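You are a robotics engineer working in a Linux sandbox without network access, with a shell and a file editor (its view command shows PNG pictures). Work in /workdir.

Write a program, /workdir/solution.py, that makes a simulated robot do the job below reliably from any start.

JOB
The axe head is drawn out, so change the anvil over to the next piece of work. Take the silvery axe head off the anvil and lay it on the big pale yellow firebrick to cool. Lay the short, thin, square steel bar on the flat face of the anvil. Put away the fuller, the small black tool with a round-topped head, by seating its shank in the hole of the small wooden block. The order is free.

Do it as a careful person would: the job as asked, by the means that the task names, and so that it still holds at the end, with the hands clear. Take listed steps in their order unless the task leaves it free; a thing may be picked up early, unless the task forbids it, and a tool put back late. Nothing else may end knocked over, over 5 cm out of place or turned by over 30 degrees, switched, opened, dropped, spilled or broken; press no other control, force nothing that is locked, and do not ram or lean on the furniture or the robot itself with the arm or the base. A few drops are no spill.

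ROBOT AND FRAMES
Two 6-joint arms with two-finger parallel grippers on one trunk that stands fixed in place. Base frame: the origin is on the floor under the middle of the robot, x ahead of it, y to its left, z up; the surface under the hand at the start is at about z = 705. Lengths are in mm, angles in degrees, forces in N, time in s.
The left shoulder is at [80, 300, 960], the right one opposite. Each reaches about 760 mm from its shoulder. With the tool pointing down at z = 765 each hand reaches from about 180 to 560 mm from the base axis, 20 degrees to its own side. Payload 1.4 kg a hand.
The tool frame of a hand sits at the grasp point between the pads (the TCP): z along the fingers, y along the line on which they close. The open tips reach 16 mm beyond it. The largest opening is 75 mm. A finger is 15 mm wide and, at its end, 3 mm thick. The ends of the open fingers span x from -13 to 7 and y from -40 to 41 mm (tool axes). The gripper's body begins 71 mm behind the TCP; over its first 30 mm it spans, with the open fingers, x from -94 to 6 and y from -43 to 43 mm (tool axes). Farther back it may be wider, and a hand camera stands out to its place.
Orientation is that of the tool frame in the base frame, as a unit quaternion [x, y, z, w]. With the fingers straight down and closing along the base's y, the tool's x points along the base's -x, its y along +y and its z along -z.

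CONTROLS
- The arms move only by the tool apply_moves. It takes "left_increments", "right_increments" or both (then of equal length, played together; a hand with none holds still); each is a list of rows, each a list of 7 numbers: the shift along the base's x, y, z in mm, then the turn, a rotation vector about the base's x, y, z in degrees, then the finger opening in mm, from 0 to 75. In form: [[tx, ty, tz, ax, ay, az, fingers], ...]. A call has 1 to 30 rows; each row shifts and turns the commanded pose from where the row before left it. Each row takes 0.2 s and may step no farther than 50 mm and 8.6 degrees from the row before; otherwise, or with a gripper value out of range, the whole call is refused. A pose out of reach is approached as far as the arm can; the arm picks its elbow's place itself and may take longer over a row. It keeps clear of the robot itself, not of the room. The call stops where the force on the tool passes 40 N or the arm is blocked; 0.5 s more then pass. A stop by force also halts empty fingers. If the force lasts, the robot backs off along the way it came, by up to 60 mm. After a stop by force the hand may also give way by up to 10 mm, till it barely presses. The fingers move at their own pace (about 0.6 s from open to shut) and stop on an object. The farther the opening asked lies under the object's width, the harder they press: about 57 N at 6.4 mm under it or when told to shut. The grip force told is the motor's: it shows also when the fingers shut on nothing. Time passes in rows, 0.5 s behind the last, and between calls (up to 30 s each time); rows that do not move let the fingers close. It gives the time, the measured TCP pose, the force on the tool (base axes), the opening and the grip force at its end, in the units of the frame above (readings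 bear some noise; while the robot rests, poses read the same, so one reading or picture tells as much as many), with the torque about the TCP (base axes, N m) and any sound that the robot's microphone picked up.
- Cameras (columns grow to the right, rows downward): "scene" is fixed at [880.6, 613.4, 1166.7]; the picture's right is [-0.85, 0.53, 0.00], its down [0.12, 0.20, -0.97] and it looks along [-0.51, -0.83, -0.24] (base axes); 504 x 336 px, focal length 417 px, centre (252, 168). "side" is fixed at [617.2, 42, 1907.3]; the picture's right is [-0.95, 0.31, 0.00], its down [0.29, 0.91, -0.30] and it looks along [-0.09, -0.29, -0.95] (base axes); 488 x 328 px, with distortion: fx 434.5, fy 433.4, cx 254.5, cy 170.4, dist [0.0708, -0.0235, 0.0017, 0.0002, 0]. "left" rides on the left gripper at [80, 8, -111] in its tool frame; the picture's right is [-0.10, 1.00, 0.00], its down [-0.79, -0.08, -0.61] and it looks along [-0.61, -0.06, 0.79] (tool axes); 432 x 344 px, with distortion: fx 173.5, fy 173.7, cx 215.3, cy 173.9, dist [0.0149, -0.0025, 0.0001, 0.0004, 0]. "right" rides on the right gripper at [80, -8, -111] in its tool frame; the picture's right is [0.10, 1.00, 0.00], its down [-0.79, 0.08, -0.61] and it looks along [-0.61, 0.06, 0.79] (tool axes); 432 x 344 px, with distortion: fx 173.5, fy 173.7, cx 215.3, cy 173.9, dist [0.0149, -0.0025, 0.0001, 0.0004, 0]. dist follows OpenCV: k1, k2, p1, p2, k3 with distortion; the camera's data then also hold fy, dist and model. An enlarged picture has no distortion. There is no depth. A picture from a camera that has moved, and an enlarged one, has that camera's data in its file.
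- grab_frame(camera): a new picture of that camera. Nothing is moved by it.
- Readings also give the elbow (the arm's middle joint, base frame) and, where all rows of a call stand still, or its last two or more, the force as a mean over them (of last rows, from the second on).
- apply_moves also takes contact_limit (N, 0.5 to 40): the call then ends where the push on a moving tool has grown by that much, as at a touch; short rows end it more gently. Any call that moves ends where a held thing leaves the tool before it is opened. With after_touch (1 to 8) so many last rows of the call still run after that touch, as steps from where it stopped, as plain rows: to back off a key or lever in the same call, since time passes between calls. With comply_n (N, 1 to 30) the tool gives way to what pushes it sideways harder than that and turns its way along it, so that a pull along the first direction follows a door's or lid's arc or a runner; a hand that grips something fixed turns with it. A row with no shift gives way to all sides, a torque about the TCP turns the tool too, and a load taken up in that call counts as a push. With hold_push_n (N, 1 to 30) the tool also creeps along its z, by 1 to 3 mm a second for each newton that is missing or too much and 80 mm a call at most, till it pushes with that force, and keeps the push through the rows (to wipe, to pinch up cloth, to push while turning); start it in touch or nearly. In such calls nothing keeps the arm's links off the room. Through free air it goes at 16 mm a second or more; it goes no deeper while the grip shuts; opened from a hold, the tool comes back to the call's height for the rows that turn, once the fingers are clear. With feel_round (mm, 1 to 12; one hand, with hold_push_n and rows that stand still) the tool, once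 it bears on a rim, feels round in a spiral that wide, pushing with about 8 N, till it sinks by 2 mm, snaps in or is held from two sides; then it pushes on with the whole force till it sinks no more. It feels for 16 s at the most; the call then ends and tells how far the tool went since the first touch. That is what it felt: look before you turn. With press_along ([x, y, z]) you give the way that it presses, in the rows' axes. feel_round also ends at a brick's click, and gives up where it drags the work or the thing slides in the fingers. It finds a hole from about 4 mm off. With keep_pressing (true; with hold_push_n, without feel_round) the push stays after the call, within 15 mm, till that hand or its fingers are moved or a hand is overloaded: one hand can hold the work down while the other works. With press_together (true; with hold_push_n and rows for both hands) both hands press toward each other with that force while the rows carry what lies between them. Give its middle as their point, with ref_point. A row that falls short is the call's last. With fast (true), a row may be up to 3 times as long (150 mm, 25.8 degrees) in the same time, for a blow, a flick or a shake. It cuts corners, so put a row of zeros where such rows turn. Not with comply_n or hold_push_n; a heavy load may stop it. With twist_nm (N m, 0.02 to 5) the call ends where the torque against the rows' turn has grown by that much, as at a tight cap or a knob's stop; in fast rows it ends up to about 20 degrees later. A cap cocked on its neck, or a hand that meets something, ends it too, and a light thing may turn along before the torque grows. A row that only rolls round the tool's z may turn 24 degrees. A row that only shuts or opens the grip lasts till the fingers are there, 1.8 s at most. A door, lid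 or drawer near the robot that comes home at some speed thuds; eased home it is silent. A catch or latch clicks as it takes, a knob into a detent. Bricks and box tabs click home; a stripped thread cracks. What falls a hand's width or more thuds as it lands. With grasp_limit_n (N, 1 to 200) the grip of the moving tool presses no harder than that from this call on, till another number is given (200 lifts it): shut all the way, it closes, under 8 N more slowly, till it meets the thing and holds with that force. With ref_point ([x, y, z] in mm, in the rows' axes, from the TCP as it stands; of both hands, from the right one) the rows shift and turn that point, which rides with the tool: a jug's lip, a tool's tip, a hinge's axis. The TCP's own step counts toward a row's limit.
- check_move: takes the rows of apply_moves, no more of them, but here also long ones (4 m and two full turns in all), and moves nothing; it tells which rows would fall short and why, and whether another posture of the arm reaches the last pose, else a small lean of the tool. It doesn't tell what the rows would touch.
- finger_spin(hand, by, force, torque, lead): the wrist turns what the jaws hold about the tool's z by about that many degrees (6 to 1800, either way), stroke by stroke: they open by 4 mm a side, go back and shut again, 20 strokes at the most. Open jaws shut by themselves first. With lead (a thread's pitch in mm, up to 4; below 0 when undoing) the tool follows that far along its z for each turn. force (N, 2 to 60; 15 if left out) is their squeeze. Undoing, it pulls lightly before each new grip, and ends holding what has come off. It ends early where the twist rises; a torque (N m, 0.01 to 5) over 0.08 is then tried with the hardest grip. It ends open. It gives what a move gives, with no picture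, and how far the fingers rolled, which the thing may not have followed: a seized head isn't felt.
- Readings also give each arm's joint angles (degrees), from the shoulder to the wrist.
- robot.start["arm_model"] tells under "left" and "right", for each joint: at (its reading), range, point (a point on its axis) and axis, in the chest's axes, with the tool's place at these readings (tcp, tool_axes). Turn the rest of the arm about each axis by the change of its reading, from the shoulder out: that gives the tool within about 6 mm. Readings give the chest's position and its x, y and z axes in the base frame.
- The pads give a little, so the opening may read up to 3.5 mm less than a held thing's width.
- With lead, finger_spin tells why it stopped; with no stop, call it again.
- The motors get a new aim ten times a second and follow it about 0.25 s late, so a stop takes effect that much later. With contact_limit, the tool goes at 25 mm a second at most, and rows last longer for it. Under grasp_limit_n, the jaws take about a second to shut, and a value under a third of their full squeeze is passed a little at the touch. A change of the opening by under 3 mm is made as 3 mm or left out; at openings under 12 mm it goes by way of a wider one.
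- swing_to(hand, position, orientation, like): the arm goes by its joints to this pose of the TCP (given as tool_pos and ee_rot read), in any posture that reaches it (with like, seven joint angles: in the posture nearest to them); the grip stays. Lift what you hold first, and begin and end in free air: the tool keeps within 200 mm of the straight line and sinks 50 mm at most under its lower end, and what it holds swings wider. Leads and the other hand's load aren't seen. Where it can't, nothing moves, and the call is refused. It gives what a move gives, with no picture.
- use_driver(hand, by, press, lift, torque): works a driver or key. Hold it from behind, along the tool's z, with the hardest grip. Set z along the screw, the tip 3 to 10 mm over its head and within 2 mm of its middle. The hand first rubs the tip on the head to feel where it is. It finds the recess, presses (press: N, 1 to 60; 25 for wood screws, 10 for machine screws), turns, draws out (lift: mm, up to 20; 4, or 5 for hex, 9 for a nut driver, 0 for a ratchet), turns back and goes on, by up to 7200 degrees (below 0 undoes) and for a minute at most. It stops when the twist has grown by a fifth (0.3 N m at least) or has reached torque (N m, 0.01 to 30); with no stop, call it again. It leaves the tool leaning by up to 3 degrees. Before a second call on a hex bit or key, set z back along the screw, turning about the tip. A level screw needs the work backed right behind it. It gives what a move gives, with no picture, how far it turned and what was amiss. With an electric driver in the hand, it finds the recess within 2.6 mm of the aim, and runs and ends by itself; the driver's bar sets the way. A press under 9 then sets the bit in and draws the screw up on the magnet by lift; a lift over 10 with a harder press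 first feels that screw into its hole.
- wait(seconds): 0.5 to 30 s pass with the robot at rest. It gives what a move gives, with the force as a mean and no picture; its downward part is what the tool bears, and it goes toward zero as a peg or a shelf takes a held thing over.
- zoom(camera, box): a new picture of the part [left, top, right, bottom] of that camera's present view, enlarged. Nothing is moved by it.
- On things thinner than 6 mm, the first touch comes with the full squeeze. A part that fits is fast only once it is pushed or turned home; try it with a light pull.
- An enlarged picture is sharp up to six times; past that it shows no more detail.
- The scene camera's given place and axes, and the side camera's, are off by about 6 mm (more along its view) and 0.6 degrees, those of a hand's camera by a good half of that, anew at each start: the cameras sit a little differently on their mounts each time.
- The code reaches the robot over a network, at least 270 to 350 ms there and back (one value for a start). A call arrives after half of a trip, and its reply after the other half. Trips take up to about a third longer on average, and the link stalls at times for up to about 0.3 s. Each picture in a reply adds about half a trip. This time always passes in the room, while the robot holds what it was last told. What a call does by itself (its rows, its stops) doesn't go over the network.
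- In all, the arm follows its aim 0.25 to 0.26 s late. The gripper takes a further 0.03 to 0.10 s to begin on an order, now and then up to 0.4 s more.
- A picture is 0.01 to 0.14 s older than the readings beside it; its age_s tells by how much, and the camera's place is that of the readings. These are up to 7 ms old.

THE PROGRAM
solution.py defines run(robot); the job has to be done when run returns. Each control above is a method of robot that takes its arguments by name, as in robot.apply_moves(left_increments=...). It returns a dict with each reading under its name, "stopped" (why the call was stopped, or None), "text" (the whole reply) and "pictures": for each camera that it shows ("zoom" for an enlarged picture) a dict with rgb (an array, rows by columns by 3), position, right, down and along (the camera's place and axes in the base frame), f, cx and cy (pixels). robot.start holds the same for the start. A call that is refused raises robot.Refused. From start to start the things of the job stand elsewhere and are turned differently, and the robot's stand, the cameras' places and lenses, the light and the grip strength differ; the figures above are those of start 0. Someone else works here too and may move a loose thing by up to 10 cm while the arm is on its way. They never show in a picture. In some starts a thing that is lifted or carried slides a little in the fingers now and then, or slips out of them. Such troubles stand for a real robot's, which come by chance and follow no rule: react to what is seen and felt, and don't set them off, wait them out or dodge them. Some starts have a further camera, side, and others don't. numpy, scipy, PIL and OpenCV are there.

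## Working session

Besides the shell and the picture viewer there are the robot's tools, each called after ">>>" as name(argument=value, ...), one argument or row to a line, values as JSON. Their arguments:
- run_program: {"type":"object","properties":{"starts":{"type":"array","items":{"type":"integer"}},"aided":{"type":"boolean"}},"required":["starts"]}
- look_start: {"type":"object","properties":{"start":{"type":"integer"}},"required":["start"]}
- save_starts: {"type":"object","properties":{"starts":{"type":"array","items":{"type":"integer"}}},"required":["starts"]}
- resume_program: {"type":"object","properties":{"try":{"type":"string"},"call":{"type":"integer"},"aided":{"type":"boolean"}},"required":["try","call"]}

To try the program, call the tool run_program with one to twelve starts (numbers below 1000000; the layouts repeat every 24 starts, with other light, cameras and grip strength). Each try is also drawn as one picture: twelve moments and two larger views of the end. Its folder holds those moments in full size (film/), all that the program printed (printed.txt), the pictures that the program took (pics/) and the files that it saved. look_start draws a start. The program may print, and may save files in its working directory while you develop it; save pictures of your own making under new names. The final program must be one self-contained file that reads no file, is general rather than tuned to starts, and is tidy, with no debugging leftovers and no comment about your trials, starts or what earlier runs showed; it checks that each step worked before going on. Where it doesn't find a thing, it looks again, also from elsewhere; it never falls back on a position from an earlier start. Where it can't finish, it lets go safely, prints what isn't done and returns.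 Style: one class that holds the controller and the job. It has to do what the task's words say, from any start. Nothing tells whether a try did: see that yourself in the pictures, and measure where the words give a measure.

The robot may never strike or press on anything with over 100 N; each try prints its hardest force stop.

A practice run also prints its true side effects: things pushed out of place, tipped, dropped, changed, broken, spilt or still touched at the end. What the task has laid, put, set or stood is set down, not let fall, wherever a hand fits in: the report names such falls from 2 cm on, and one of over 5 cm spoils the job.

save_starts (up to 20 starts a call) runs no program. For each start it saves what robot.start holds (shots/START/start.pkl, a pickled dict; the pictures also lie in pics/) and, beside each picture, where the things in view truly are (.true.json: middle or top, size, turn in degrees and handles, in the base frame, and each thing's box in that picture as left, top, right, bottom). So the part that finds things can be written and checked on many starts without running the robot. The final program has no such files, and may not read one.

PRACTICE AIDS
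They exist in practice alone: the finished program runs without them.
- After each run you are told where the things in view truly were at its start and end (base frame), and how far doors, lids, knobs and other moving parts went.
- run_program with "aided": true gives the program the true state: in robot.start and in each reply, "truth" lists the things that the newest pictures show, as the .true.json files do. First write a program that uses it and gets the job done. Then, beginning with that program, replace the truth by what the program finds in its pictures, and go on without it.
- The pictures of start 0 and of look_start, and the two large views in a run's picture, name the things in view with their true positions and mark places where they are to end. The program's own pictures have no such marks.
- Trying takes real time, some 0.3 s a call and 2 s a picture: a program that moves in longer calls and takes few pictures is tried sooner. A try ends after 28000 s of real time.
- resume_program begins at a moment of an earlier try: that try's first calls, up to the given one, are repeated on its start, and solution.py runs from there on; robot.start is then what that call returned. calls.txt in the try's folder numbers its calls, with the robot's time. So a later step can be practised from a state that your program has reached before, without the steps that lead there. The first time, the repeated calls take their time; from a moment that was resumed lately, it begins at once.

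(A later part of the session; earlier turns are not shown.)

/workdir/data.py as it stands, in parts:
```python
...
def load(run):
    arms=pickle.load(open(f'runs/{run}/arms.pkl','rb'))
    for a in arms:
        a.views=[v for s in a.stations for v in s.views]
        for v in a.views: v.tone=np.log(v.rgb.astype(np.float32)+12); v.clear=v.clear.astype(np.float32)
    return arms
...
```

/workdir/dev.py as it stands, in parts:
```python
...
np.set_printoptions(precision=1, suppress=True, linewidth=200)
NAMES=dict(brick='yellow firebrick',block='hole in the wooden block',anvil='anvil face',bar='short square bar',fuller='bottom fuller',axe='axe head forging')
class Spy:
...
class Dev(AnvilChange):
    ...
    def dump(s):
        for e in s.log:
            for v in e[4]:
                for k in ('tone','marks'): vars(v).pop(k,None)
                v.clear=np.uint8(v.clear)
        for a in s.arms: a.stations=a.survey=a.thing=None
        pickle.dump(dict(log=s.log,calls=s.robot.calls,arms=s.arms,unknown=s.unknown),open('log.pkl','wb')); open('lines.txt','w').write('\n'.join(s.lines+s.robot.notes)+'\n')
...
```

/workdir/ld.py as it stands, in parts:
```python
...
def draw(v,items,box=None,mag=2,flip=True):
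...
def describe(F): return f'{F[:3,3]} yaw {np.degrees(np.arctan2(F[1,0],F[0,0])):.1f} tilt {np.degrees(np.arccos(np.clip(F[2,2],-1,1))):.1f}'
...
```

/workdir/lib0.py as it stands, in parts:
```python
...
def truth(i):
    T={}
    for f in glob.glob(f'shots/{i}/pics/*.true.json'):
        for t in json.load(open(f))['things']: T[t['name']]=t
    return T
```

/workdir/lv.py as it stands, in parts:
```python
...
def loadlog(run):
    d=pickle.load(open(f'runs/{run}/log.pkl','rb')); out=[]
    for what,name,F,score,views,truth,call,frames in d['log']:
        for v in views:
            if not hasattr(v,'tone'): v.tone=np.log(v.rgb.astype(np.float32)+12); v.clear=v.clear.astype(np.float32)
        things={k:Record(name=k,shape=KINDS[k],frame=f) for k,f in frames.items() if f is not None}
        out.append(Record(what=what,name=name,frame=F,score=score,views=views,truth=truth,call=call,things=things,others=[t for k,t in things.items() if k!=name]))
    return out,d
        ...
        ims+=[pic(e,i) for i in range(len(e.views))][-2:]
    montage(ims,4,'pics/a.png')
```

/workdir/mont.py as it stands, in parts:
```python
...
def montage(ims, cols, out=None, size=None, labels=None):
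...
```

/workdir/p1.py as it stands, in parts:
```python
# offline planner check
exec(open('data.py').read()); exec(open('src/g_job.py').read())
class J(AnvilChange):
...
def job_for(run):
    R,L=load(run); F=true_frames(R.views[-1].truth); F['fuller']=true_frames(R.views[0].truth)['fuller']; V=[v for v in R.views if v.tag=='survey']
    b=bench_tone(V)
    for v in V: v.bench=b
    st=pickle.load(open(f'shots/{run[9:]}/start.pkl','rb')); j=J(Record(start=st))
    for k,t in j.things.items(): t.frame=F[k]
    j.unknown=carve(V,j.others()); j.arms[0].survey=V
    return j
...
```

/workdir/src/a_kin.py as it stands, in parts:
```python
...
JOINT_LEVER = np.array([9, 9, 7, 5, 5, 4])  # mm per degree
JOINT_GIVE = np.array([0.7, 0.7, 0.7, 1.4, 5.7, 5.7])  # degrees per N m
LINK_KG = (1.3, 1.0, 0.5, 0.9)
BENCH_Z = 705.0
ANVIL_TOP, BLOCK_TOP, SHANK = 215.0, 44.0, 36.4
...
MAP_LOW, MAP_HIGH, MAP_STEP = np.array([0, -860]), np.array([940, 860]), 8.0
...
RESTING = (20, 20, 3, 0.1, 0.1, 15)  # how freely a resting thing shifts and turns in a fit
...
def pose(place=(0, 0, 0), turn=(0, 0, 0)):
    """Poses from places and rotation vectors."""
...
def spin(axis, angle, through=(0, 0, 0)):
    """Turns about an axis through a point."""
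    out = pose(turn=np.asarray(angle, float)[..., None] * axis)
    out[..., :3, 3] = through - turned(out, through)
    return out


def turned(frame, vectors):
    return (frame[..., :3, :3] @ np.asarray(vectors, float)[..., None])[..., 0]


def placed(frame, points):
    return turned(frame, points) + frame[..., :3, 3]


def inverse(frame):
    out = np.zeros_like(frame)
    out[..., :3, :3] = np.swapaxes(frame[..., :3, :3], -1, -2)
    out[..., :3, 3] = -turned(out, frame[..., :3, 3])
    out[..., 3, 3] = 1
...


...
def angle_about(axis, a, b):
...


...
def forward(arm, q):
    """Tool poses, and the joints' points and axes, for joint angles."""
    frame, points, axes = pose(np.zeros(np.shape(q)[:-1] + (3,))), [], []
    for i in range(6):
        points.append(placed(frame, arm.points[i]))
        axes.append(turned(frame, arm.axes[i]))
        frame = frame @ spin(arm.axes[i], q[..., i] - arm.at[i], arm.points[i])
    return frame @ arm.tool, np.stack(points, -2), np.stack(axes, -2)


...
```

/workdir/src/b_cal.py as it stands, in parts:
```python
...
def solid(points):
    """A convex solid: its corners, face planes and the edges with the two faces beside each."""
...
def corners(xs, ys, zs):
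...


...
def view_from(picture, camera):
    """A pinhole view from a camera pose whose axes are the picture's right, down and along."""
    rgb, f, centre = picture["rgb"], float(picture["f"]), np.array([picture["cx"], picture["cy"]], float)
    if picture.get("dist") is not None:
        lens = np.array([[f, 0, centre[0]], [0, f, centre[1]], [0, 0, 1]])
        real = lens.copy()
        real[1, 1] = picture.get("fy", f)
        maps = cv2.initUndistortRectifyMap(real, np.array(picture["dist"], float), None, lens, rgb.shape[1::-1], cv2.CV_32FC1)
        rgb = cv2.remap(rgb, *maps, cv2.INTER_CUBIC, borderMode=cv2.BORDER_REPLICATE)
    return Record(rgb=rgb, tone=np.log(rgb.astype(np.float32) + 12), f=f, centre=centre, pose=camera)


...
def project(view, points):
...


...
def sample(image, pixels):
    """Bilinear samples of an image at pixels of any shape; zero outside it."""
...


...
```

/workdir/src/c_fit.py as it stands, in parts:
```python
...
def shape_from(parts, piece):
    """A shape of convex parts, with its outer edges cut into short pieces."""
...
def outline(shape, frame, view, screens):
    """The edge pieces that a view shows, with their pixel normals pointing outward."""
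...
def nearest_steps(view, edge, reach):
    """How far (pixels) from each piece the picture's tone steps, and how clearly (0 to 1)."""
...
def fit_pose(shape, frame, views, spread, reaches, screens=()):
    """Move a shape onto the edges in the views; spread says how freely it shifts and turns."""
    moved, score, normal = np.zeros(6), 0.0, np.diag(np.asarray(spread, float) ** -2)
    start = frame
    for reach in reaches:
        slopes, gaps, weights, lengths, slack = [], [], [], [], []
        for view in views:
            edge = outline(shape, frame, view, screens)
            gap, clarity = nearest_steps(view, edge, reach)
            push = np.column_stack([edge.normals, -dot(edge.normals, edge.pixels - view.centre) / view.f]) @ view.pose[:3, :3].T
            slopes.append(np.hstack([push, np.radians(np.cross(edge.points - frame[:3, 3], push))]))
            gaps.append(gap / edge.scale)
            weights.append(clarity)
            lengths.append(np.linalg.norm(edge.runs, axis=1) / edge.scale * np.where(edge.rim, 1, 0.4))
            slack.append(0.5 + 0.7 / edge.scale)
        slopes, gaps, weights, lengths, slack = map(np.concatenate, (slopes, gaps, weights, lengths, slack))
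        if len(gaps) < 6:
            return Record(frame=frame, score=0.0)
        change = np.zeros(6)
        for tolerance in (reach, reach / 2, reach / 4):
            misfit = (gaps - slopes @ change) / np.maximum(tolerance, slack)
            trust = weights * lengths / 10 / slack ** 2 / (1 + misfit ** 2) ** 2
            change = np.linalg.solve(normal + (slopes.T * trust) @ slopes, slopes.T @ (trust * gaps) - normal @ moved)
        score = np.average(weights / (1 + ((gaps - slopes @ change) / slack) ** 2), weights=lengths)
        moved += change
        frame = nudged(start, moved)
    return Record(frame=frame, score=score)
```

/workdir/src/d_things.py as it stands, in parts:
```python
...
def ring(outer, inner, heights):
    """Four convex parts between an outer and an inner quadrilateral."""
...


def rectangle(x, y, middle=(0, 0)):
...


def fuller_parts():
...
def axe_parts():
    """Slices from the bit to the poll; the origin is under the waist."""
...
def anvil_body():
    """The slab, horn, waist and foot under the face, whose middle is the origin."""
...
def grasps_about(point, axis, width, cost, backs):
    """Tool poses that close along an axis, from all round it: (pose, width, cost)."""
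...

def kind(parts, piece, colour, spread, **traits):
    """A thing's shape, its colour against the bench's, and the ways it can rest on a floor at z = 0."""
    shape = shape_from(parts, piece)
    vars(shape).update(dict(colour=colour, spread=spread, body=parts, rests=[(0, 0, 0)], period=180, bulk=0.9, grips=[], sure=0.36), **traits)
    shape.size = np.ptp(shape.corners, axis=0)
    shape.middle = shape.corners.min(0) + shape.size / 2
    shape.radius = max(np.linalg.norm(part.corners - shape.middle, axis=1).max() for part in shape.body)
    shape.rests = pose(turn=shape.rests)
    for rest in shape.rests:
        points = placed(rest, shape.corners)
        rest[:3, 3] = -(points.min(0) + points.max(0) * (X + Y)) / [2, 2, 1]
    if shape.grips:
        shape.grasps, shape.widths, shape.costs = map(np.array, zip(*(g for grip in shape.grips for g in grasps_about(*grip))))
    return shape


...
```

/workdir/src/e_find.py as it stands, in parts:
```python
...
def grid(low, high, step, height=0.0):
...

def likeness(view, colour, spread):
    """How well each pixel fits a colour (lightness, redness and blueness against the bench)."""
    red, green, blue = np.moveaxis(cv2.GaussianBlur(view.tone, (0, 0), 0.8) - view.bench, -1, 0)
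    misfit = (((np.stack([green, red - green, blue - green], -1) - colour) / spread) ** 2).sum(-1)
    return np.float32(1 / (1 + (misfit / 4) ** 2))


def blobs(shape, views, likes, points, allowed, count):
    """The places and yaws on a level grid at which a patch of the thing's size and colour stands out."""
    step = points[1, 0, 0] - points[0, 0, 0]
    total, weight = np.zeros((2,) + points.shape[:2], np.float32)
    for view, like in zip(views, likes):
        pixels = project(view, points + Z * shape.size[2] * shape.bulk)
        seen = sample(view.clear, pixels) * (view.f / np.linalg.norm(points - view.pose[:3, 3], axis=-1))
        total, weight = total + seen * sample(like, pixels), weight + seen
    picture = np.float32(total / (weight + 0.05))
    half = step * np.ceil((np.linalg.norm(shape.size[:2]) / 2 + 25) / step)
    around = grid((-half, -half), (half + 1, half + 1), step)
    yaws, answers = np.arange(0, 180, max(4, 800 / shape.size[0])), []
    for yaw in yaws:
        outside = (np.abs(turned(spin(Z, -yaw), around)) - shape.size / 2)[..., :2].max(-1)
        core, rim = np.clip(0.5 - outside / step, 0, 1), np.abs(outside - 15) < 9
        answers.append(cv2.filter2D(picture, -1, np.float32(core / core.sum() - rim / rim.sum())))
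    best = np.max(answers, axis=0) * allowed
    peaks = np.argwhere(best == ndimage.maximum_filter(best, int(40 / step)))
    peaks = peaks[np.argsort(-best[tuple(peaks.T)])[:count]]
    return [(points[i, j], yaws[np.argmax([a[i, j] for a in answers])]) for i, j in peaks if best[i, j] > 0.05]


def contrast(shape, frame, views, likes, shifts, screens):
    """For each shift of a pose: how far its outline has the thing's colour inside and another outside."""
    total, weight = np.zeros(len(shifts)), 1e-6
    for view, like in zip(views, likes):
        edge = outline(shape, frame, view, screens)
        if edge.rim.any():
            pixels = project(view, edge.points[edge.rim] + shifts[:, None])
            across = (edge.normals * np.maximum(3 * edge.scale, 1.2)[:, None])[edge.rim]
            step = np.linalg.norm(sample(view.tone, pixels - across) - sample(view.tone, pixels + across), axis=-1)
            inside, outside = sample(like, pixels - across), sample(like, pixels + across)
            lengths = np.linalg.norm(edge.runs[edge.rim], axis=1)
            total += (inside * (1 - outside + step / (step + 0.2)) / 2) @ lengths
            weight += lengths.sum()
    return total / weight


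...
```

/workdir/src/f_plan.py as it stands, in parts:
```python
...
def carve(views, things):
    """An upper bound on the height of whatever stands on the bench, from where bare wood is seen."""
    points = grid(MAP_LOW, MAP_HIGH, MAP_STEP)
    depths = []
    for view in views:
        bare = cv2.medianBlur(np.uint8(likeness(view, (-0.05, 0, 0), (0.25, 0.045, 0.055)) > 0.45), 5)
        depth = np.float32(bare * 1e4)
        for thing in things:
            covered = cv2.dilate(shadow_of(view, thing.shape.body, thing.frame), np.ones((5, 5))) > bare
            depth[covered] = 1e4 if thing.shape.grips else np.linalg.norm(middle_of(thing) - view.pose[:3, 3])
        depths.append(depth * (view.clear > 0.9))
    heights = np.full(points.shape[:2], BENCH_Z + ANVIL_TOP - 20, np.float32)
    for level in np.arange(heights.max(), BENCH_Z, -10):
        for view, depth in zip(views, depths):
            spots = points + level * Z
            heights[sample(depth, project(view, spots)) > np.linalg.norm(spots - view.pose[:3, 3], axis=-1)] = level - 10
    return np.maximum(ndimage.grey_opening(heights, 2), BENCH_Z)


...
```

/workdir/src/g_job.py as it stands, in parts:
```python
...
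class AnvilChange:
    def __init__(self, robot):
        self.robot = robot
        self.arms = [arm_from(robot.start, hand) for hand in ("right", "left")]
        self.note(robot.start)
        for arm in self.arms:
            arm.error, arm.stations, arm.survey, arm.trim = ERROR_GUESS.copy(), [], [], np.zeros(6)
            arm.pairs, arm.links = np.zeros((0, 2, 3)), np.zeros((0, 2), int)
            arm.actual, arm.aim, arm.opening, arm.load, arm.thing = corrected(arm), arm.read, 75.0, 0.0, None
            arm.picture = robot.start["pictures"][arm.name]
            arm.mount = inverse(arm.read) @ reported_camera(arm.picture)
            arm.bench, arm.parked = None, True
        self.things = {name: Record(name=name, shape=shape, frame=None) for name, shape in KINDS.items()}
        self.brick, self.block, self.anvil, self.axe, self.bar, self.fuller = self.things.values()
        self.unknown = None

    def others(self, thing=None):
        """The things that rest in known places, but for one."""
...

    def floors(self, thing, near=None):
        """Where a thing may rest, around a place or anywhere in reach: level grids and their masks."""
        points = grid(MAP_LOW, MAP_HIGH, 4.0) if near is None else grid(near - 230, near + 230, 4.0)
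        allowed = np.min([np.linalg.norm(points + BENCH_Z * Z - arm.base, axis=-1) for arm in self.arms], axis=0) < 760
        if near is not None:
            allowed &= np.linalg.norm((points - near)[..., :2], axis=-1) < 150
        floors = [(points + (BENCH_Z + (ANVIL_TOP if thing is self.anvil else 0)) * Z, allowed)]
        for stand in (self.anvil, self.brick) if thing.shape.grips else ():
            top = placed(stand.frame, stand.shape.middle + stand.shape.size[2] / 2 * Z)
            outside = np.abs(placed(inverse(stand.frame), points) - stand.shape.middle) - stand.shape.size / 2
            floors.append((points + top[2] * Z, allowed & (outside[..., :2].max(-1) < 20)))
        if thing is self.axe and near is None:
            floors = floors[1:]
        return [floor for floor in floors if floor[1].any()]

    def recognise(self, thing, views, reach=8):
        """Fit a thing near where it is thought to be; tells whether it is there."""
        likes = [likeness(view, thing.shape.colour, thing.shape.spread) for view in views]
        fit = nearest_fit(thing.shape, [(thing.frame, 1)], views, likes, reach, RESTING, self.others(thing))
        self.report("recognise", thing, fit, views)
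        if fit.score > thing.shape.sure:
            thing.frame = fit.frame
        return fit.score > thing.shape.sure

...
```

```bash
cd /workdir; python - <<'E'
s=open('src/a_kin.py').read().replace("[0.7, 0.7, 0.7, 1.4, 5.7, 5.7]","[0.7, 0.7, 0.7, 5.7, 5.7, 5.7]"); open('src/a_kin.py','w').write(s)
s=open('src/d_things.py').read()
s=s[:s.index('def kind(')]+'''def kind(parts, piece, colour, **traits):
    """A thing's shape and colour, its grasps, and the ways it can rest on a floor at z = 0.

    A colour is the shaded and the lit one and their spread, each as lightness, redness and blueness against the bench.
    """
    shape = shape_from(parts, piece)
    vars(shape).update(dict(colour=np.array(colour), body=parts, rests=[(0, 0, 0)], period=180, bulk=0.9, grips=[]), **traits)
    shape.size = np.ptp(shape.corners, axis=0)
    shape.middle = shape.corners.min(0) + shape.size / 2
    shape.radius = max(np.linalg.norm(part.corners - shape.middle, axis=1).max() for part in shape.body)
    shape.rests = pose(turn=shape.rests)
    for rest in shape.rests:
        points = placed(rest, shape.corners)
        rest[:3, 3] = -(points.min(0) + points.max(0) * (X + Y)) / [2, 2, 1]
    if shape.grips:
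        shape.grasps, shape.widths, shape.costs = map(np.array, zip(*(g for grip in shape.grips for g in grasps_about(*grip))))
    return shape


BARE_WOOD = np.array([(-0.2, 0, 0), (0.1, 0, 0), (0.15, 0.045, 0.055)])
KINDS = dict(
    brick=kind([solid(corners((-115, 115), (-57, 57), (0, 64)))], 14,
               [(0.3, -0.02, -0.12), (0.7, -0.06, -0.05), (0.15, 0.05, 0.08)]),
    block=kind(ring(rectangle(80, 70), rectangle(21, 21), (0, BLOCK_TOP)), 7,
               [(-0.3, 0.09, -0.2), (0.35, 0.03, -0.1), (0.2, 0.05, 0.06)]),
    anvil=kind(ring([(-187, -39), (89, -33), (89, 37), (-187, 37)], rectangle(21, 20.5, (-94, 2)), (-0.8, 0)), 11,
               [(0.35, -0.13, 0.2), (0.6, -0.14, 0.2), (0.2, 0.06, 0.07)], period=360, body=anvil_body()),
    axe=kind(axe_parts(), 10, [(-0.3, -0.16, 0.19), (0.7, -0.16, 0.21), (0.3, 0.06, 0.07)], period=360,
             rests=[(0, -3, 0), (180, 0, 0)], kg=0.35, opening=75, grips=[((-10, 0, 14), Y, 30, 0, (0, 4))]),
    bar=kind([solid(corners((-85, 85), (-6, 6), (-6, 6)))], 8, [(-0.9, -0.1, 0.16), (-0.2, -0.18, 0.23), (0.22, 0.07, 0.1)],
             kg=0.19, opening=44, grips=[((0, 0, 11), Y, 12, 0, [0])]),
    fuller=kind(fuller_parts(), 7, [(-1.25, 0.06, -0.04), (-0.2, -0.05, 0.1), (0.15, 0.04, 0.05)], period=360, bulk=0.4,
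                rests=[(0, 0, 0), (121.5, 0, 0), (90, 0, 0), (0, 90, 0), (73, 0, 0), (0, 70.6, 0)],
                kg=0.48, opening=75, grips=[((0, 0, 54), X, 43, 0, (0, 6)), ((0, 0, 44), Y, 40, 1, (0, 4))]))
SHAPES = KINDS
'''
open('src/d_things.py','w').write(s)
s=open('src/c_fit.py').read()
s=s.replace("    moved, score, normal = np.zeros(6), 0.0, np.diag(np.asarray(spread, float) ** -2)\n    start = frame\n","    start, moved, normal = frame, np.zeros(6), np.diag(np.asarray(spread, float) ** -2)\n")
s=s.replace("        if len(gaps) < 6:\n            return Record(frame=frame, score=0.0)\n","")
s=s.replace("        score = np.average(weights / (1 + ((gaps - slopes @ change) / slack) ** 2), weights=lengths)\n","").replace("    return Record(frame=frame, score=score)","    return frame")
s=s.replace("lengths.append(np.linalg.norm(edge.runs, axis=1) / edge.scale * np.where(edge.rim, 1, 0.4))","lengths.append(np.linalg.norm(edge.runs, axis=1) / edge.scale * np.where(edge.rim, 1, 0.4))")
open('src/c_fit.py','w').write(s)
s=open('src/f_plan.py').read().replace("likeness(view, (-0.05, 0, 0), (0.25, 0.045, 0.055))","likeness(view, BARE_WOOD)"); open('src/f_plan.py','w').write(s)
s=open('src/e_find.py').read()
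a=s.index('def likeness'); b=s.index('def blobs')
s=s[:a]+'''def likeness(view, colour):
    """How well each pixel fits a colour, anywhere between its shaded and its lit form."""
    (dark, light, spread), (red, green, blue) = colour, np.moveaxis(view.soft - view.bench, -1, 0)
    share = np.clip((green - dark[0]) / (light[0] - dark[0]), 0, 1)[..., None]
    misfit = (((np.stack([green, red - green, blue - green], -1) - dark - share * (light - dark)) / spread) ** 2).sum(-1)
    return np.float32(1 / (1 + (misfit / 4) ** 2))


'''+s[b:]
s=s[:s.index('def contrast(')]+'''def contrasts(view, like, edge, pixels):
    """How far edge pieces, put at pixels, have the thing's colour inside and another outside."""
    across = edge.normals * np.maximum(2.5 * edge.scale, 1.3)[:, None]
    step = np.linalg.norm(sample(view.soft, pixels - across) - sample(view.soft, pixels + across), axis=-1)
    return sample(like, pixels - across) * (1 - sample(like, pixels + across) + 2 * step / (step + 0.2)) / 3


def weakest_side(edge, support):
    """The support of an outline, in which a short side that has none counts as much as a long one."""
    sides = np.exp(6 * (edge.normals @ turned(spin(Z, np.arange(0, 360, 45)), X)[:, :2].T - 1))
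    sides *= (np.linalg.norm(edge.runs, axis=1) / edge.scale * edge.rim)[:, None]
    weights = np.minimum(sides.sum(0), 12) + 1e-9
    return weights.sum() / (weights / (support @ sides / (sides.sum(0) + 1e-9) + 0.15)).sum(-1) - 0.15


def ratings(shape, frame, views, likes, shifts, screens, sharp=False):
    """How well the views show a shape at a pose, for each of some shifts; sharp also asks for exact edges."""
    total, weight, longest = np.zeros(len(shifts)), 1e-6, 0.0
    for view, like in zip(views, likes):
        edge = outline(shape, frame, view, screens)
        if edge.rim.any():
            support = contrasts(view, like, edge, project(view, edge.points + shifts[:, None]))
            if sharp:
                gap, clarity = nearest_steps(view, edge, 2)
                support = np.sqrt(support * clarity / (1 + (gap / (0.6 * edge.scale + 0.7)) ** 2))
            lengths = np.linalg.norm(edge.runs, axis=1) * edge.rim
            total, weight = total + lengths.sum() * weakest_side(edge, support), weight + lengths.sum()
            longest = max(longest, (lengths / edge.scale).sum())
    return total / weight * min(longest / shape.size.max() / 1.3, 1)


def best_fit(shape, guesses, views, shifts, spread, screens=(), likes=None):
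    """The best fit of a shape from guesses (pose and weight), each of which may be off by any of some shifts."""
    likes, starts, fits = likes or [likeness(view, shape.colour) for view in views], [], []
    for frame, weight in guesses:
        scores = ratings(shape, frame, views, likes, shifts, screens) * weight
        for _ in range(3 if len(guesses) < 12 else 1):
            starts.append((scores.max(), weight, pose(shifts[scores.argmax()]) @ frame))
            scores[np.linalg.norm(shifts - shifts[scores.argmax()], axis=1) < 7] = -1
    for _, weight, frame in sorted(starts, key=lambda start: -start[0])[:8]:
        frame = fit_pose(shape, frame, views, spread, (6, 5, 4, 3, 2), screens)
        fits.append(Record(frame=frame, score=weight * ratings(shape, frame, views, likes, np.zeros((1, 3)), screens, True)[0]))
    return max(fits, key=lambda fit: fit.score)


def shifts_within(reach):
    return grid((-reach, -reach), (reach + 1, reach + 1), 4.0).reshape(-1, 3)


def search(shape, views, floors, screens, count):
    """Fits of a thing resting on one of some floors (a level grid, its mask and rests), the best first."""
    likes, fits = [likeness(view, shape.colour) for view in views], []
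    for points, allowed, rests in floors:
        for place, yaw in blobs(shape, views, likes, points, allowed, count):
            sharpness = [sample(v.clear, project(v, place)) * v.f / np.linalg.norm(v.pose[:3, 3] - place) for v in views]
            best, plain = np.argsort(sharpness)[-4:], len(shape.rests) == 1
            guesses = [(pose(place, (yaw + turn) * Z) @ rest, 0.92 if i else 1)
                       for turn in range(0, shape.period, 180 if plain else 15) for i, rest in enumerate(rests)]
            fits.append(best_fit(shape, guesses, [views[i] for i in best], shifts_within(20 if plain else 36), RESTING,
                                 screens, [likes[i] for i in best]))
    return sorted(fits, key=lambda fit: -fit.score)
'''
open('src/e_find.py','w').write(s)
s=open('src/b_cal.py').read()
s=s.replace("    return Record(rgb=rgb, tone=np.log(rgb.astype(np.float32) + 12), f=f, centre=centre, pose=camera)","    tone = np.log(rgb.astype(np.float32) + 12)\n    return Record(rgb=rgb, tone=tone, soft=cv2.GaussianBlur(tone, (0, 0), 0.5 + f / 600), f=f, centre=centre, pose=camera)")
open('src/b_cal.py','w').write(s)

s=open('src/g_job.py').read()
a=s.index('    def floors('); b=s.index('    def recognise(')
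s=s[:a]+'''    def floors(self, thing, near=None):
        """Where a thing may rest, around a place or anywhere in reach: level grids, their masks and its rests there."""
        points = grid(MAP_LOW, MAP_HIGH, 4.0) if near is None else grid(near - 240, near + 240, 4.0)
        allowed = self.in_reach(points + BENCH_Z * Z) & (near is None or np.linalg.norm((points - near)[..., :2], axis=-1) < 160)
        floors = [(points + (BENCH_Z + (ANVIL_TOP if thing is self.anvil else 0)) * Z, allowed, thing.shape.rests)]
        for stand in (self.brick, self.anvil) if near is not None or thing is self.axe else ():
            top = placed(stand.frame, stand.shape.middle + stand.shape.size[2] / 2 * Z)
            outside = np.abs(placed(inverse(stand.frame), points) - stand.shape.middle) - stand.shape.size / 2
            rests = [pose(-thing.shape.middle * (X + Y))] if thing is self.axe and stand is self.anvil else thing.shape.rests
            floors.append((points + top[2] * Z, allowed & (outside[..., :2].max(-1) < 30), rests))
        if thing is self.axe and not thing.touched:
            floors = floors[-1:]
        return [floor for floor in floors if floor[1].any()]

    def in_reach(self, points):
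        return np.min([np.linalg.norm(points - arm.base, axis=-1) for arm in self.arms], axis=0) < 760

'''+s[b:]
s=s.replace("Record(name=name, shape=shape, frame=None)","Record(name=name, shape=shape, frame=None, views=[], touched=False)")
open('src/g_job.py','w').write(s)
E
sed -i 's/v.tone=np.log(v.rgb.astype(np.float32)+12);/v.tone=np.log(v.rgb.astype(np.float32)+12); v.soft=cv2.GaussianBlur(v.tone,(0,0),.5+v.f\/600);/' data.py lv.py
sed -i "s/for k in ('tone','marks')/for k in ('tone','marks','soft')/" dev.py
cat > d4.py <<'E'
__name__='x'; exec(open('p1.py').read()); exec(open('lv.py').read())
def yaw(F): return np.degrees(np.arctan2(F[1,0],F[0,0]))
def tilt(F): return np.degrees(np.arccos(F[2,2].clip(-1,1)))
def line(k,rs,c,n=3):
    s=f' | {k}'; seen=[]
    for r in rs:
        e=placed(r.frame,KINDS[k].middle)-c
        if any(np.linalg.norm(e-x)<6 for x in seen) or len(seen)>=n: continue
        seen.append(e); s+=f' {np.round(e).astype(int).tolist()} y{yaw(r.frame):.0f} t{tilt(r.frame):.0f} *{r.score:.2f};'.replace(', ',',')
    return s
mode=sys.argv[1]
for run in RUNS if mode in 'ab' else ():
    j=job_for(run); R,L=load(run); F={k:t.frame for k,t in j.things.items()}; V=j.arms[0].survey; out=run[4:]; t0=time.time()
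    for v in R.views: v.bench=V[0].bench
    for t in j.things.values(): t.frame=None
    for k,t in j.things.items():
        c=placed(F[k],t.shape.middle)
        if mode=='a' or not t.shape.grips: rs=search(t.shape,V,j.floors(t),j.others(t),3)
        else: rs=search(t.shape,[v for v in R.views if v.tag==dict(axe='anvil').get(k,k)],j.floors(t,c),j.others(t),4)
        t.frame=rs[0].frame if not t.shape.grips else F[k]
        if t.shape.grips: out+=line(k,rs,c,2)
        elif mode=='a': out+=f' {k} {rs[0].score:.2f}/{rs[1].score if len(rs)>1 else 0:.2f}'
    print(out,f'{time.time()-t0:.0f}s')
for a in sys.argv[2:]:
    if '_' in a: log,_=loadlog(a); j=job_for(RUNS[0]); continue
    e=[e for e in log if e.call==int(a) and e.views][0]; t=j.things[e.name]; t0=time.time()
    for k,x in j.things.items(): x.frame=e.things[k].frame if k in e.things and not x.shape.grips else None
    c=np.array(e.truth[dict(bar='short square bar',fuller='bottom fuller',axe='axe head forging')[e.name]]['centre'])
    print(a,line(e.name,search(t.shape,e.views,j.floors(t,placed(e.frame,t.shape.middle)),j.others(t),4),c),f'{time.time()-t0:.0f}s')
E
python d4.py a & python d4.py b 011_start13 18 113 117 135 145 011_start2 18 28 53 57 65 69 116 > b.txt; wait; cat b.txt
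```

```text
start1 brick 0.64/0.20 block 0.32/0.13 anvil 0.64/0.36 | axe [-1,0,1] y12 t0 *0.69; [-54,115,-4] y-91 t0 *0.42; | bar [-3,-1,2] y134 t0 *0.39; [-511,1155,-1] y90 t0 *0.29; | fuller [-2,2,0] y-2 t0 *0.50; [-393,-141,-15] y36 t90 *0.19; 11s
start2 brick 0.65/0.18 block 0.36/0.14 anvil 0.60/0.32 | axe [-58,117,-8] y-92 t0 *0.41; [-31,-67,3] y100 t0 *0.35; | bar [-4,4,0] y135 t0 *0.36; [-304,-146,1] y130 t0 *0.35; | fuller [-5,2,-2] y180 t0 *0.60; [-175,-705,-16] y-37 t73 *0.26; 10s
start6 brick 0.68/0.20 block 0.54/0.46 anvil 0.64/0.36 | axe [0,4,-2] y12 t0 *0.64; [-66,100,0] y100 t0 *0.37; | bar [-2,2,0] y135 t0 *0.36; [-25,795,0] y123 t0 *0.30; | fuller [-6,3,0] y-0 t0 *0.60; [-319,-740,0] y99 t0 *0.31; 11s
start13 brick 0.66/0.16 block 0.47/0.18 anvil 0.70/0.34 | axe [0,-1,-5] y11 t0 *0.64; [-55,114,-9] y-93 t0 *0.47; | bar [-2,-1,-5] y134 t0 *0.38; [-471,398,0] y90 t0 *0.23; | fuller [2,2,-5] y178 t0 *0.56; [-179,-703,-15] y-39 t73 *0.26; 10s
start14 brick 0.70/0.20 block 0.32/0.17 anvil 0.70/0.34 | axe [-58,113,-4] y-95 t0 *0.56; [-62,100,-2] y91 t0 *0.37; | bar [-5,-1,2] y134 t0 *0.41; [-11,789,1] y124 t0 *0.32; | fuller [2,1,0] y179 t0 *0.65; [-179,-707,-16] y-124 t71 *0.26; 11s
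start15 brick 0.72/0.22 block 0.56/0.46 anvil 0.68/0.38 | axe [1,3,-5] y12 t0 *0.58; [-56,117,-10] y-93 t0 *0.55; | bar [-3,1,-4] y135 t0 *0.35; [-101,1294,-1] y90 t0 *0.26; | fuller [-5,2,-2] y-179 t0 *0.59; [-177,-707,-16] y-35 t73 *0.26; 11s
start16 brick 0.56/0.21 block 0.46/0.32 anvil 0.58/0.33 | axe [-60,117,-5] y-92 t0 *0.51; [-76,93,-4] y-75 t0 *0.30; | bar [-351,-185,0] y79 t0 *0.40; [-3,1,-2] y135 t0 *0.31; | fuller [-4,5,-3] y1 t0 *0.52; [-381,-137,-14] y63 t90 *0.20; 10s
start17 brick 0.70/0.21 block 0.29/0.22 anvil 0.69/0.40 | axe [-62,97,2] y100 t0 *0.37; [-50,47,3] y94 t0 *0.34; | bar [-5,-3,4] y134 t0 *0.42; [-12,791,0] y127 t0 *0.28; | fuller [2,-1,3] y179 t0 *0.56; [-402,-167,-11] y-156 t122 *0.23; 11s
start1 | axe [5,0,-2] y11 t0 *0.62; [-63,87,1] y99 t0 *0.47; | bar [0,-3,-2] y135 t0 *0.59; [35,150,0] y-3 t0 *0.03; | fuller [0,2,-2] y-0 t0 *0.75; [27,177,-17] y113 t73 *0.20; 10s
start2 | axe [-69,97,0] y100 t0 *0.48; [2,3,-7] y12 t0 *0.48; | bar [-2,2,-3] y136 t0 *0.50; [120,22,0] y10 t0 *0.07; | fuller [-5,3,-3] y-179 t0 *0.76; [20,177,-17] y110 t73 *0.19; 9s
start6 | axe [4,4,-4] y13 t0 *0.63; [-63,91,0] y100 t0 *0.47; | bar [1,1,-3] y135 t0 *0.49; [19,151,0] y-1 t0 *0.04; | fuller [-5,4,-1] y-179 t0 *0.76; [21,176,-17] y110 t73 *0.22; 9s
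start13 | axe [8,0,-8] y11 t0 *0.69; [-61,88,-3] y98 t0 *0.46; | bar [-3,-1,-3] y135 t0 *0.57; [62,131,0] y166 t0 *0.07; | fuller [3,3,-6] y-0 t0 *0.76; [25,181,-16] y123 t71 *0.25; 11s
start14 | axe [9,-2,-3] y10 t0 *0.72; [-67,91,4] y99 t0 *0.44; | bar [-1,-3,0] y134 t0 *0.67; [48,127,0] y155 t0 *0.06; | fuller [3,2,-2] y180 t0 *0.77; [31,175,-14] y103 t90 *0.21; 8s
start15 | axe [3,2,-8] y13 t0 *0.55; [-65,89,-3] y91 t0 *0.44; | bar [-2,0,-4] y135 t0 *0.42; [36,149,1] y-4 t0 *0.05; | fuller [-4,3,-3] y-180 t0 *0.73; [24,178,-14] y119 t90 *0.23; 10s
start16 | axe [-3,3,-2] y12 t0 *0.56; [-83,97,0] y-81 t0 *0.36; | bar [0,1,-2] y135 t0 *0.43; [40,152,0] y6 t0 *0.05; | fuller [-2,6,-5] y-180 t0 *0.70; [25,184,-19] y-156 t73 *0.22; 11s
start17 | axe [8,-1,0] y11 t0 *0.68; [-60,87,3] y99 t0 *0.49; | bar [1,-5,1] y134 t0 *0.63; [20,160,0] y4 t0 *0.04; | fuller [3,1,1] y179 t0 *0.77; [-14,141,-12] y-132 t122 *0.20; 9s
18  | axe [8,0,-4] y11 t0 *0.59; [2,-2,-4] y12 t0 *0.54; [-51,56,-4] y91 t0 *0.39; 2s
113  | fuller [1,3,-5] y-142 t90 *0.56; [148,230,-1] y-153 t71 *0.29; [181,-103,1] y-152 t71 *0.23; 7s
117  | fuller [0,5,0] y-142 t90 *0.66; [-5,37,0] y-30 t90 *0.19; [14,81,15] y60 t0 *0.10; 2s
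135  | fuller [1,3,-4] y-150 t90 *0.57; [14,18,0] y-65 t90 *0.26; [50,-164,4] y45 t121 *0.20; 6s
145  | fuller [-7,16,16] y119 t0 *0.38; [8,20,-1] y-79 t73 *0.23; [3,-36,15] y99 t0 *0.20; 2s
18  | axe [-71,117,-3] y101 t0 *0.46; [-76,72,-4] y-82 t0 *0.36; [-68,9,-3] y-97 t0 *0.34; 1s
28  | axe [-41,-8,-4] y80 t0 *0.45; [33,-39,-3] y67 t0 *0.32; 1s
53  | bar [199,405,1] y44 t0 *0.47; [192,289,1] y129 t0 *0.24; [92,313,211] y171 t0 *0.24; 0s
57  | fuller [-6,2,-1] y1 t0 *0.74; [19,173,-16] y115 t73 *0.26; [73,-144,-15] y-125 t71 *0.20; 6s
65  | fuller [-7,0,0] y179 t90 *0.57; [137,173,-3] y113 t73 *0.27; [104,210,-1] y-27 t90 *0.25; 6s
69  | fuller [-7,0,-1] y162 t90 *0.57; [137,174,-4] y114 t73 *0.27; [89,202,13] y-37 t0 *0.22; 6s
116  | fuller [-6,0,0] y149 t90 *0.55; [146,172,3] y136 t121 *0.31; [1,21,2] y-38 t121 *0.22; 4s
```

```bash
cd /workdir; python - <<'E'
s=open('src/e_find.py').read()
s=s[:s.index('def search(')]+'''def search(shape, views, floors, screens, count):
    """Fits of a thing resting on one of some floors, the best first.

    A floor is a level grid with its mask, the thing's rests on it, and places to try whatever their colour.
    """
    likes, fits = [likeness(view, shape.colour) for view in views], []
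    for points, allowed, rests, places in floors:
        for place, yaw in places or blobs(shape, views, likes, points, allowed, count):
            sharpness = [sample(v.clear, project(v, place)) * v.f / np.linalg.norm(v.pose[:3, 3] - place) for v in views]
            best, plain = np.argsort(sharpness)[-4:], len(shape.rests) == 1
            guesses = [(pose(place, (yaw + turn) * Z) @ rest, 0.92 if i else 1)
                       for turn in range(0, shape.period, 180 if plain else 12) for i, rest in enumerate(rests)]
            fits.append(best_fit(shape, guesses, [views[i] for i in best], shifts_within(20 if plain else 36), RESTING,
                                 screens, [likes[i] for i in best]))
    return sorted(fits, key=lambda fit: -fit.score)
'''
open('src/e_find.py','w').write(s)
s=open('src/g_job.py').read()
s=s.replace("allowed, thing.shape.rests)]","allowed, thing.shape.rests, [])]")
old=s[s.index("            rests = [pose(-thing"):s.index("        if thing is self.axe and not thing.touched")]
s=s.replace(old,'''            floors.append((points + top[2] * Z, allowed & (outside[..., :2].max(-1) < 30), thing.shape.rests, []))
        if thing is self.axe:  # it has the anvil's colour, and its eye may hang over the edge
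            places = [(placed(self.anvil.frame, (x, y, 0)), 0) for x in range(-160, 90, 55) for y in (-25, 25)]
            floors[-1] = (*floors[-1][:2], [pose(-thing.shape.middle * (X + Y))], places)
''')
open('src/g_job.py','w').write(s)
s=open('src/d_things.py').read()
s=s.replace("[(-0.3, 0.09, -0.2), (0.35, 0.03, -0.1), (0.2, 0.05, 0.06)]","[(-0.2, 0.09, -0.2), (0.35, 0.03, -0.11), (0.2, 0.04, 0.045)]")
open('src/d_things.py','w').write(s)
E
cat > d5.py <<'E'
__name__='x'; exec(open('p1.py').read()); exec(open('lv.py').read())
ims=[];C=[]
for run in RUNS:
    j=job_for(run); V=j.arms[0].survey; t=j.block; F=t.frame; rs=search(t.shape,V,j.floors(t),[],3)
    print(run,[(r.frame[:3,3].round().tolist(),round(float(angle_about(Z,X,r.frame[:3,0]))),round(r.score,2)) for r in rs])
    v=V[1]; im=draw(v,[(t.shape,rs[0].frame)],2,mag=4); v2=Record(**vars(v)); v2.rgb=np.uint8(likeness(v,t.shape.colour)*255)[...,None].repeat(3,2); ims+=[im,draw(v2,[(t.shape,rs[0].frame)],2,mag=4)]
log,_=loadlog('011_start13'); e=[e for e in log if e.call==145][0]; F=[e for e in log if e.call==135][0].frame; sh=KINDS['fuller']
r=best_fit(sh,[(F,1)],e.views,shifts_within(16),RESTING); print(r.score,describe(r.frame))
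v=e.views[0]; v2=Record(**vars(v)); v2.rgb=np.uint8(likeness(v,sh.colour)*255)[...,None].repeat(3,2); ims+=[draw(v,[(sh,r.frame)],2),draw(v2,[(sh,r.frame)],2)]
montage(ims,6,'pics/a.png',size=(260,260))
E
python d5.py & python d4.py b 011_start13 18 011_start2 18 28 > b.txt; wait; sed 's/| bar.*//' b.txt
```

```text
009_start1 [([455.0, -384.0, 709.0], 135, np.float64(0.27)), ([221.0, -60.0, 705.0], 81, np.float64(0.14)), ([690.0, 137.0, 705.0], 50, np.float64(0.1))]
009_start2 [([458.0, -459.0, 704.0], 146, np.float64(0.28)), ([215.0, -116.0, 705.0], 93, np.float64(0.13)), ([786.0, -144.0, 705.0], 59, np.float64(0.09))]
009_start6 [([457.0, -381.0, 707.0], 136, np.float64(0.26)), ([207.0, -50.0, 705.0], 10, np.float64(0.12)), ([163.0, -100.0, 705.0], 90, np.float64(0.1))]
009_start13 [([458.0, -382.0, 702.0], 135, np.float64(0.25)), ([221.0, -68.0, 705.0], 9, np.float64(0.13)), ([176.0, -118.0, 705.0], 9, np.float64(0.13))]
009_start14 [([491.0, -418.0, 707.0], 134, np.float64(0.27)), ([256.0, -71.0, 705.0], 15, np.float64(0.13)), ([195.0, -135.0, 705.0], 12, np.float64(0.13))]
009_start15 [([456.0, -382.0, 704.0], 135, np.float64(0.25)), ([216.0, -40.0, 705.0], 13, np.float64(0.12)), ([192.0, -97.0, 705.0], 10, np.float64(0.11))]
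009_start16 [([457.0, -381.0, 705.0], 135, np.float64(0.28)), ([183.0, -103.0, 705.0], 6, np.float64(0.12)), ([197.0, -59.0, 705.0], 7, np.float64(0.11))]
009_start17 [([456.0, -383.0, 710.0], 135, np.float64(0.24)), ([167.0, -118.0, 705.0], 12, np.float64(0.14)), ([211.0, -46.0, 705.0], 8, np.float64(0.12))]
0.612840908818558 [362.98 -88.79 720.62] yaw -149.8 tilt 89.4
start1 | axe [7,1,-3] y12 t0 *0.70; [-62,88,1] y99 t0 *0.47; 
start2 | axe [-67,97,0] y99 t0 *0.50; [2,3,-7] y12 t0 *0.48; 
start6 | axe [2,4,-4] y12 t0 *0.57; [-63,91,0] y100 t0 *0.46; 
start13 | axe [8,0,-8] y11 t0 *0.69; [-61,88,-3] y98 t0 *0.48; 
start14 | axe [8,-2,-3] y10 t0 *0.70; [-66,91,3] y99 t0 *0.46; 
start15 | axe [3,2,-8] y12 t0 *0.55; [-62,90,-4] y100 t0 *0.50; 
start16 | axe [-3,3,-2] y12 t0 *0.55; [-63,89,-1] y99 t0 *0.43; 
start17 | axe [8,-1,0] y11 t0 *0.68; [-59,86,3] y99 t0 *0.50; 
18  | axe [8,0,-4] y11 t0 *0.59; [-57,88,-2] y94 t0 *0.55; [-56,113,-3] y91 t0 *0.40; 3s
18  | axe [-65,99,-3] y98 t0 *0.53; [1,3,-6] y12 t0 *0.53; [-70,121,-3] y98 t0 *0.45; 4s
28  | axe [3,4,-4] y12 t0 *0.58; [-26,-6,-5] y92 t0 *0.50; [-85,75,-4] y122 t0 *0.50; 1s
```

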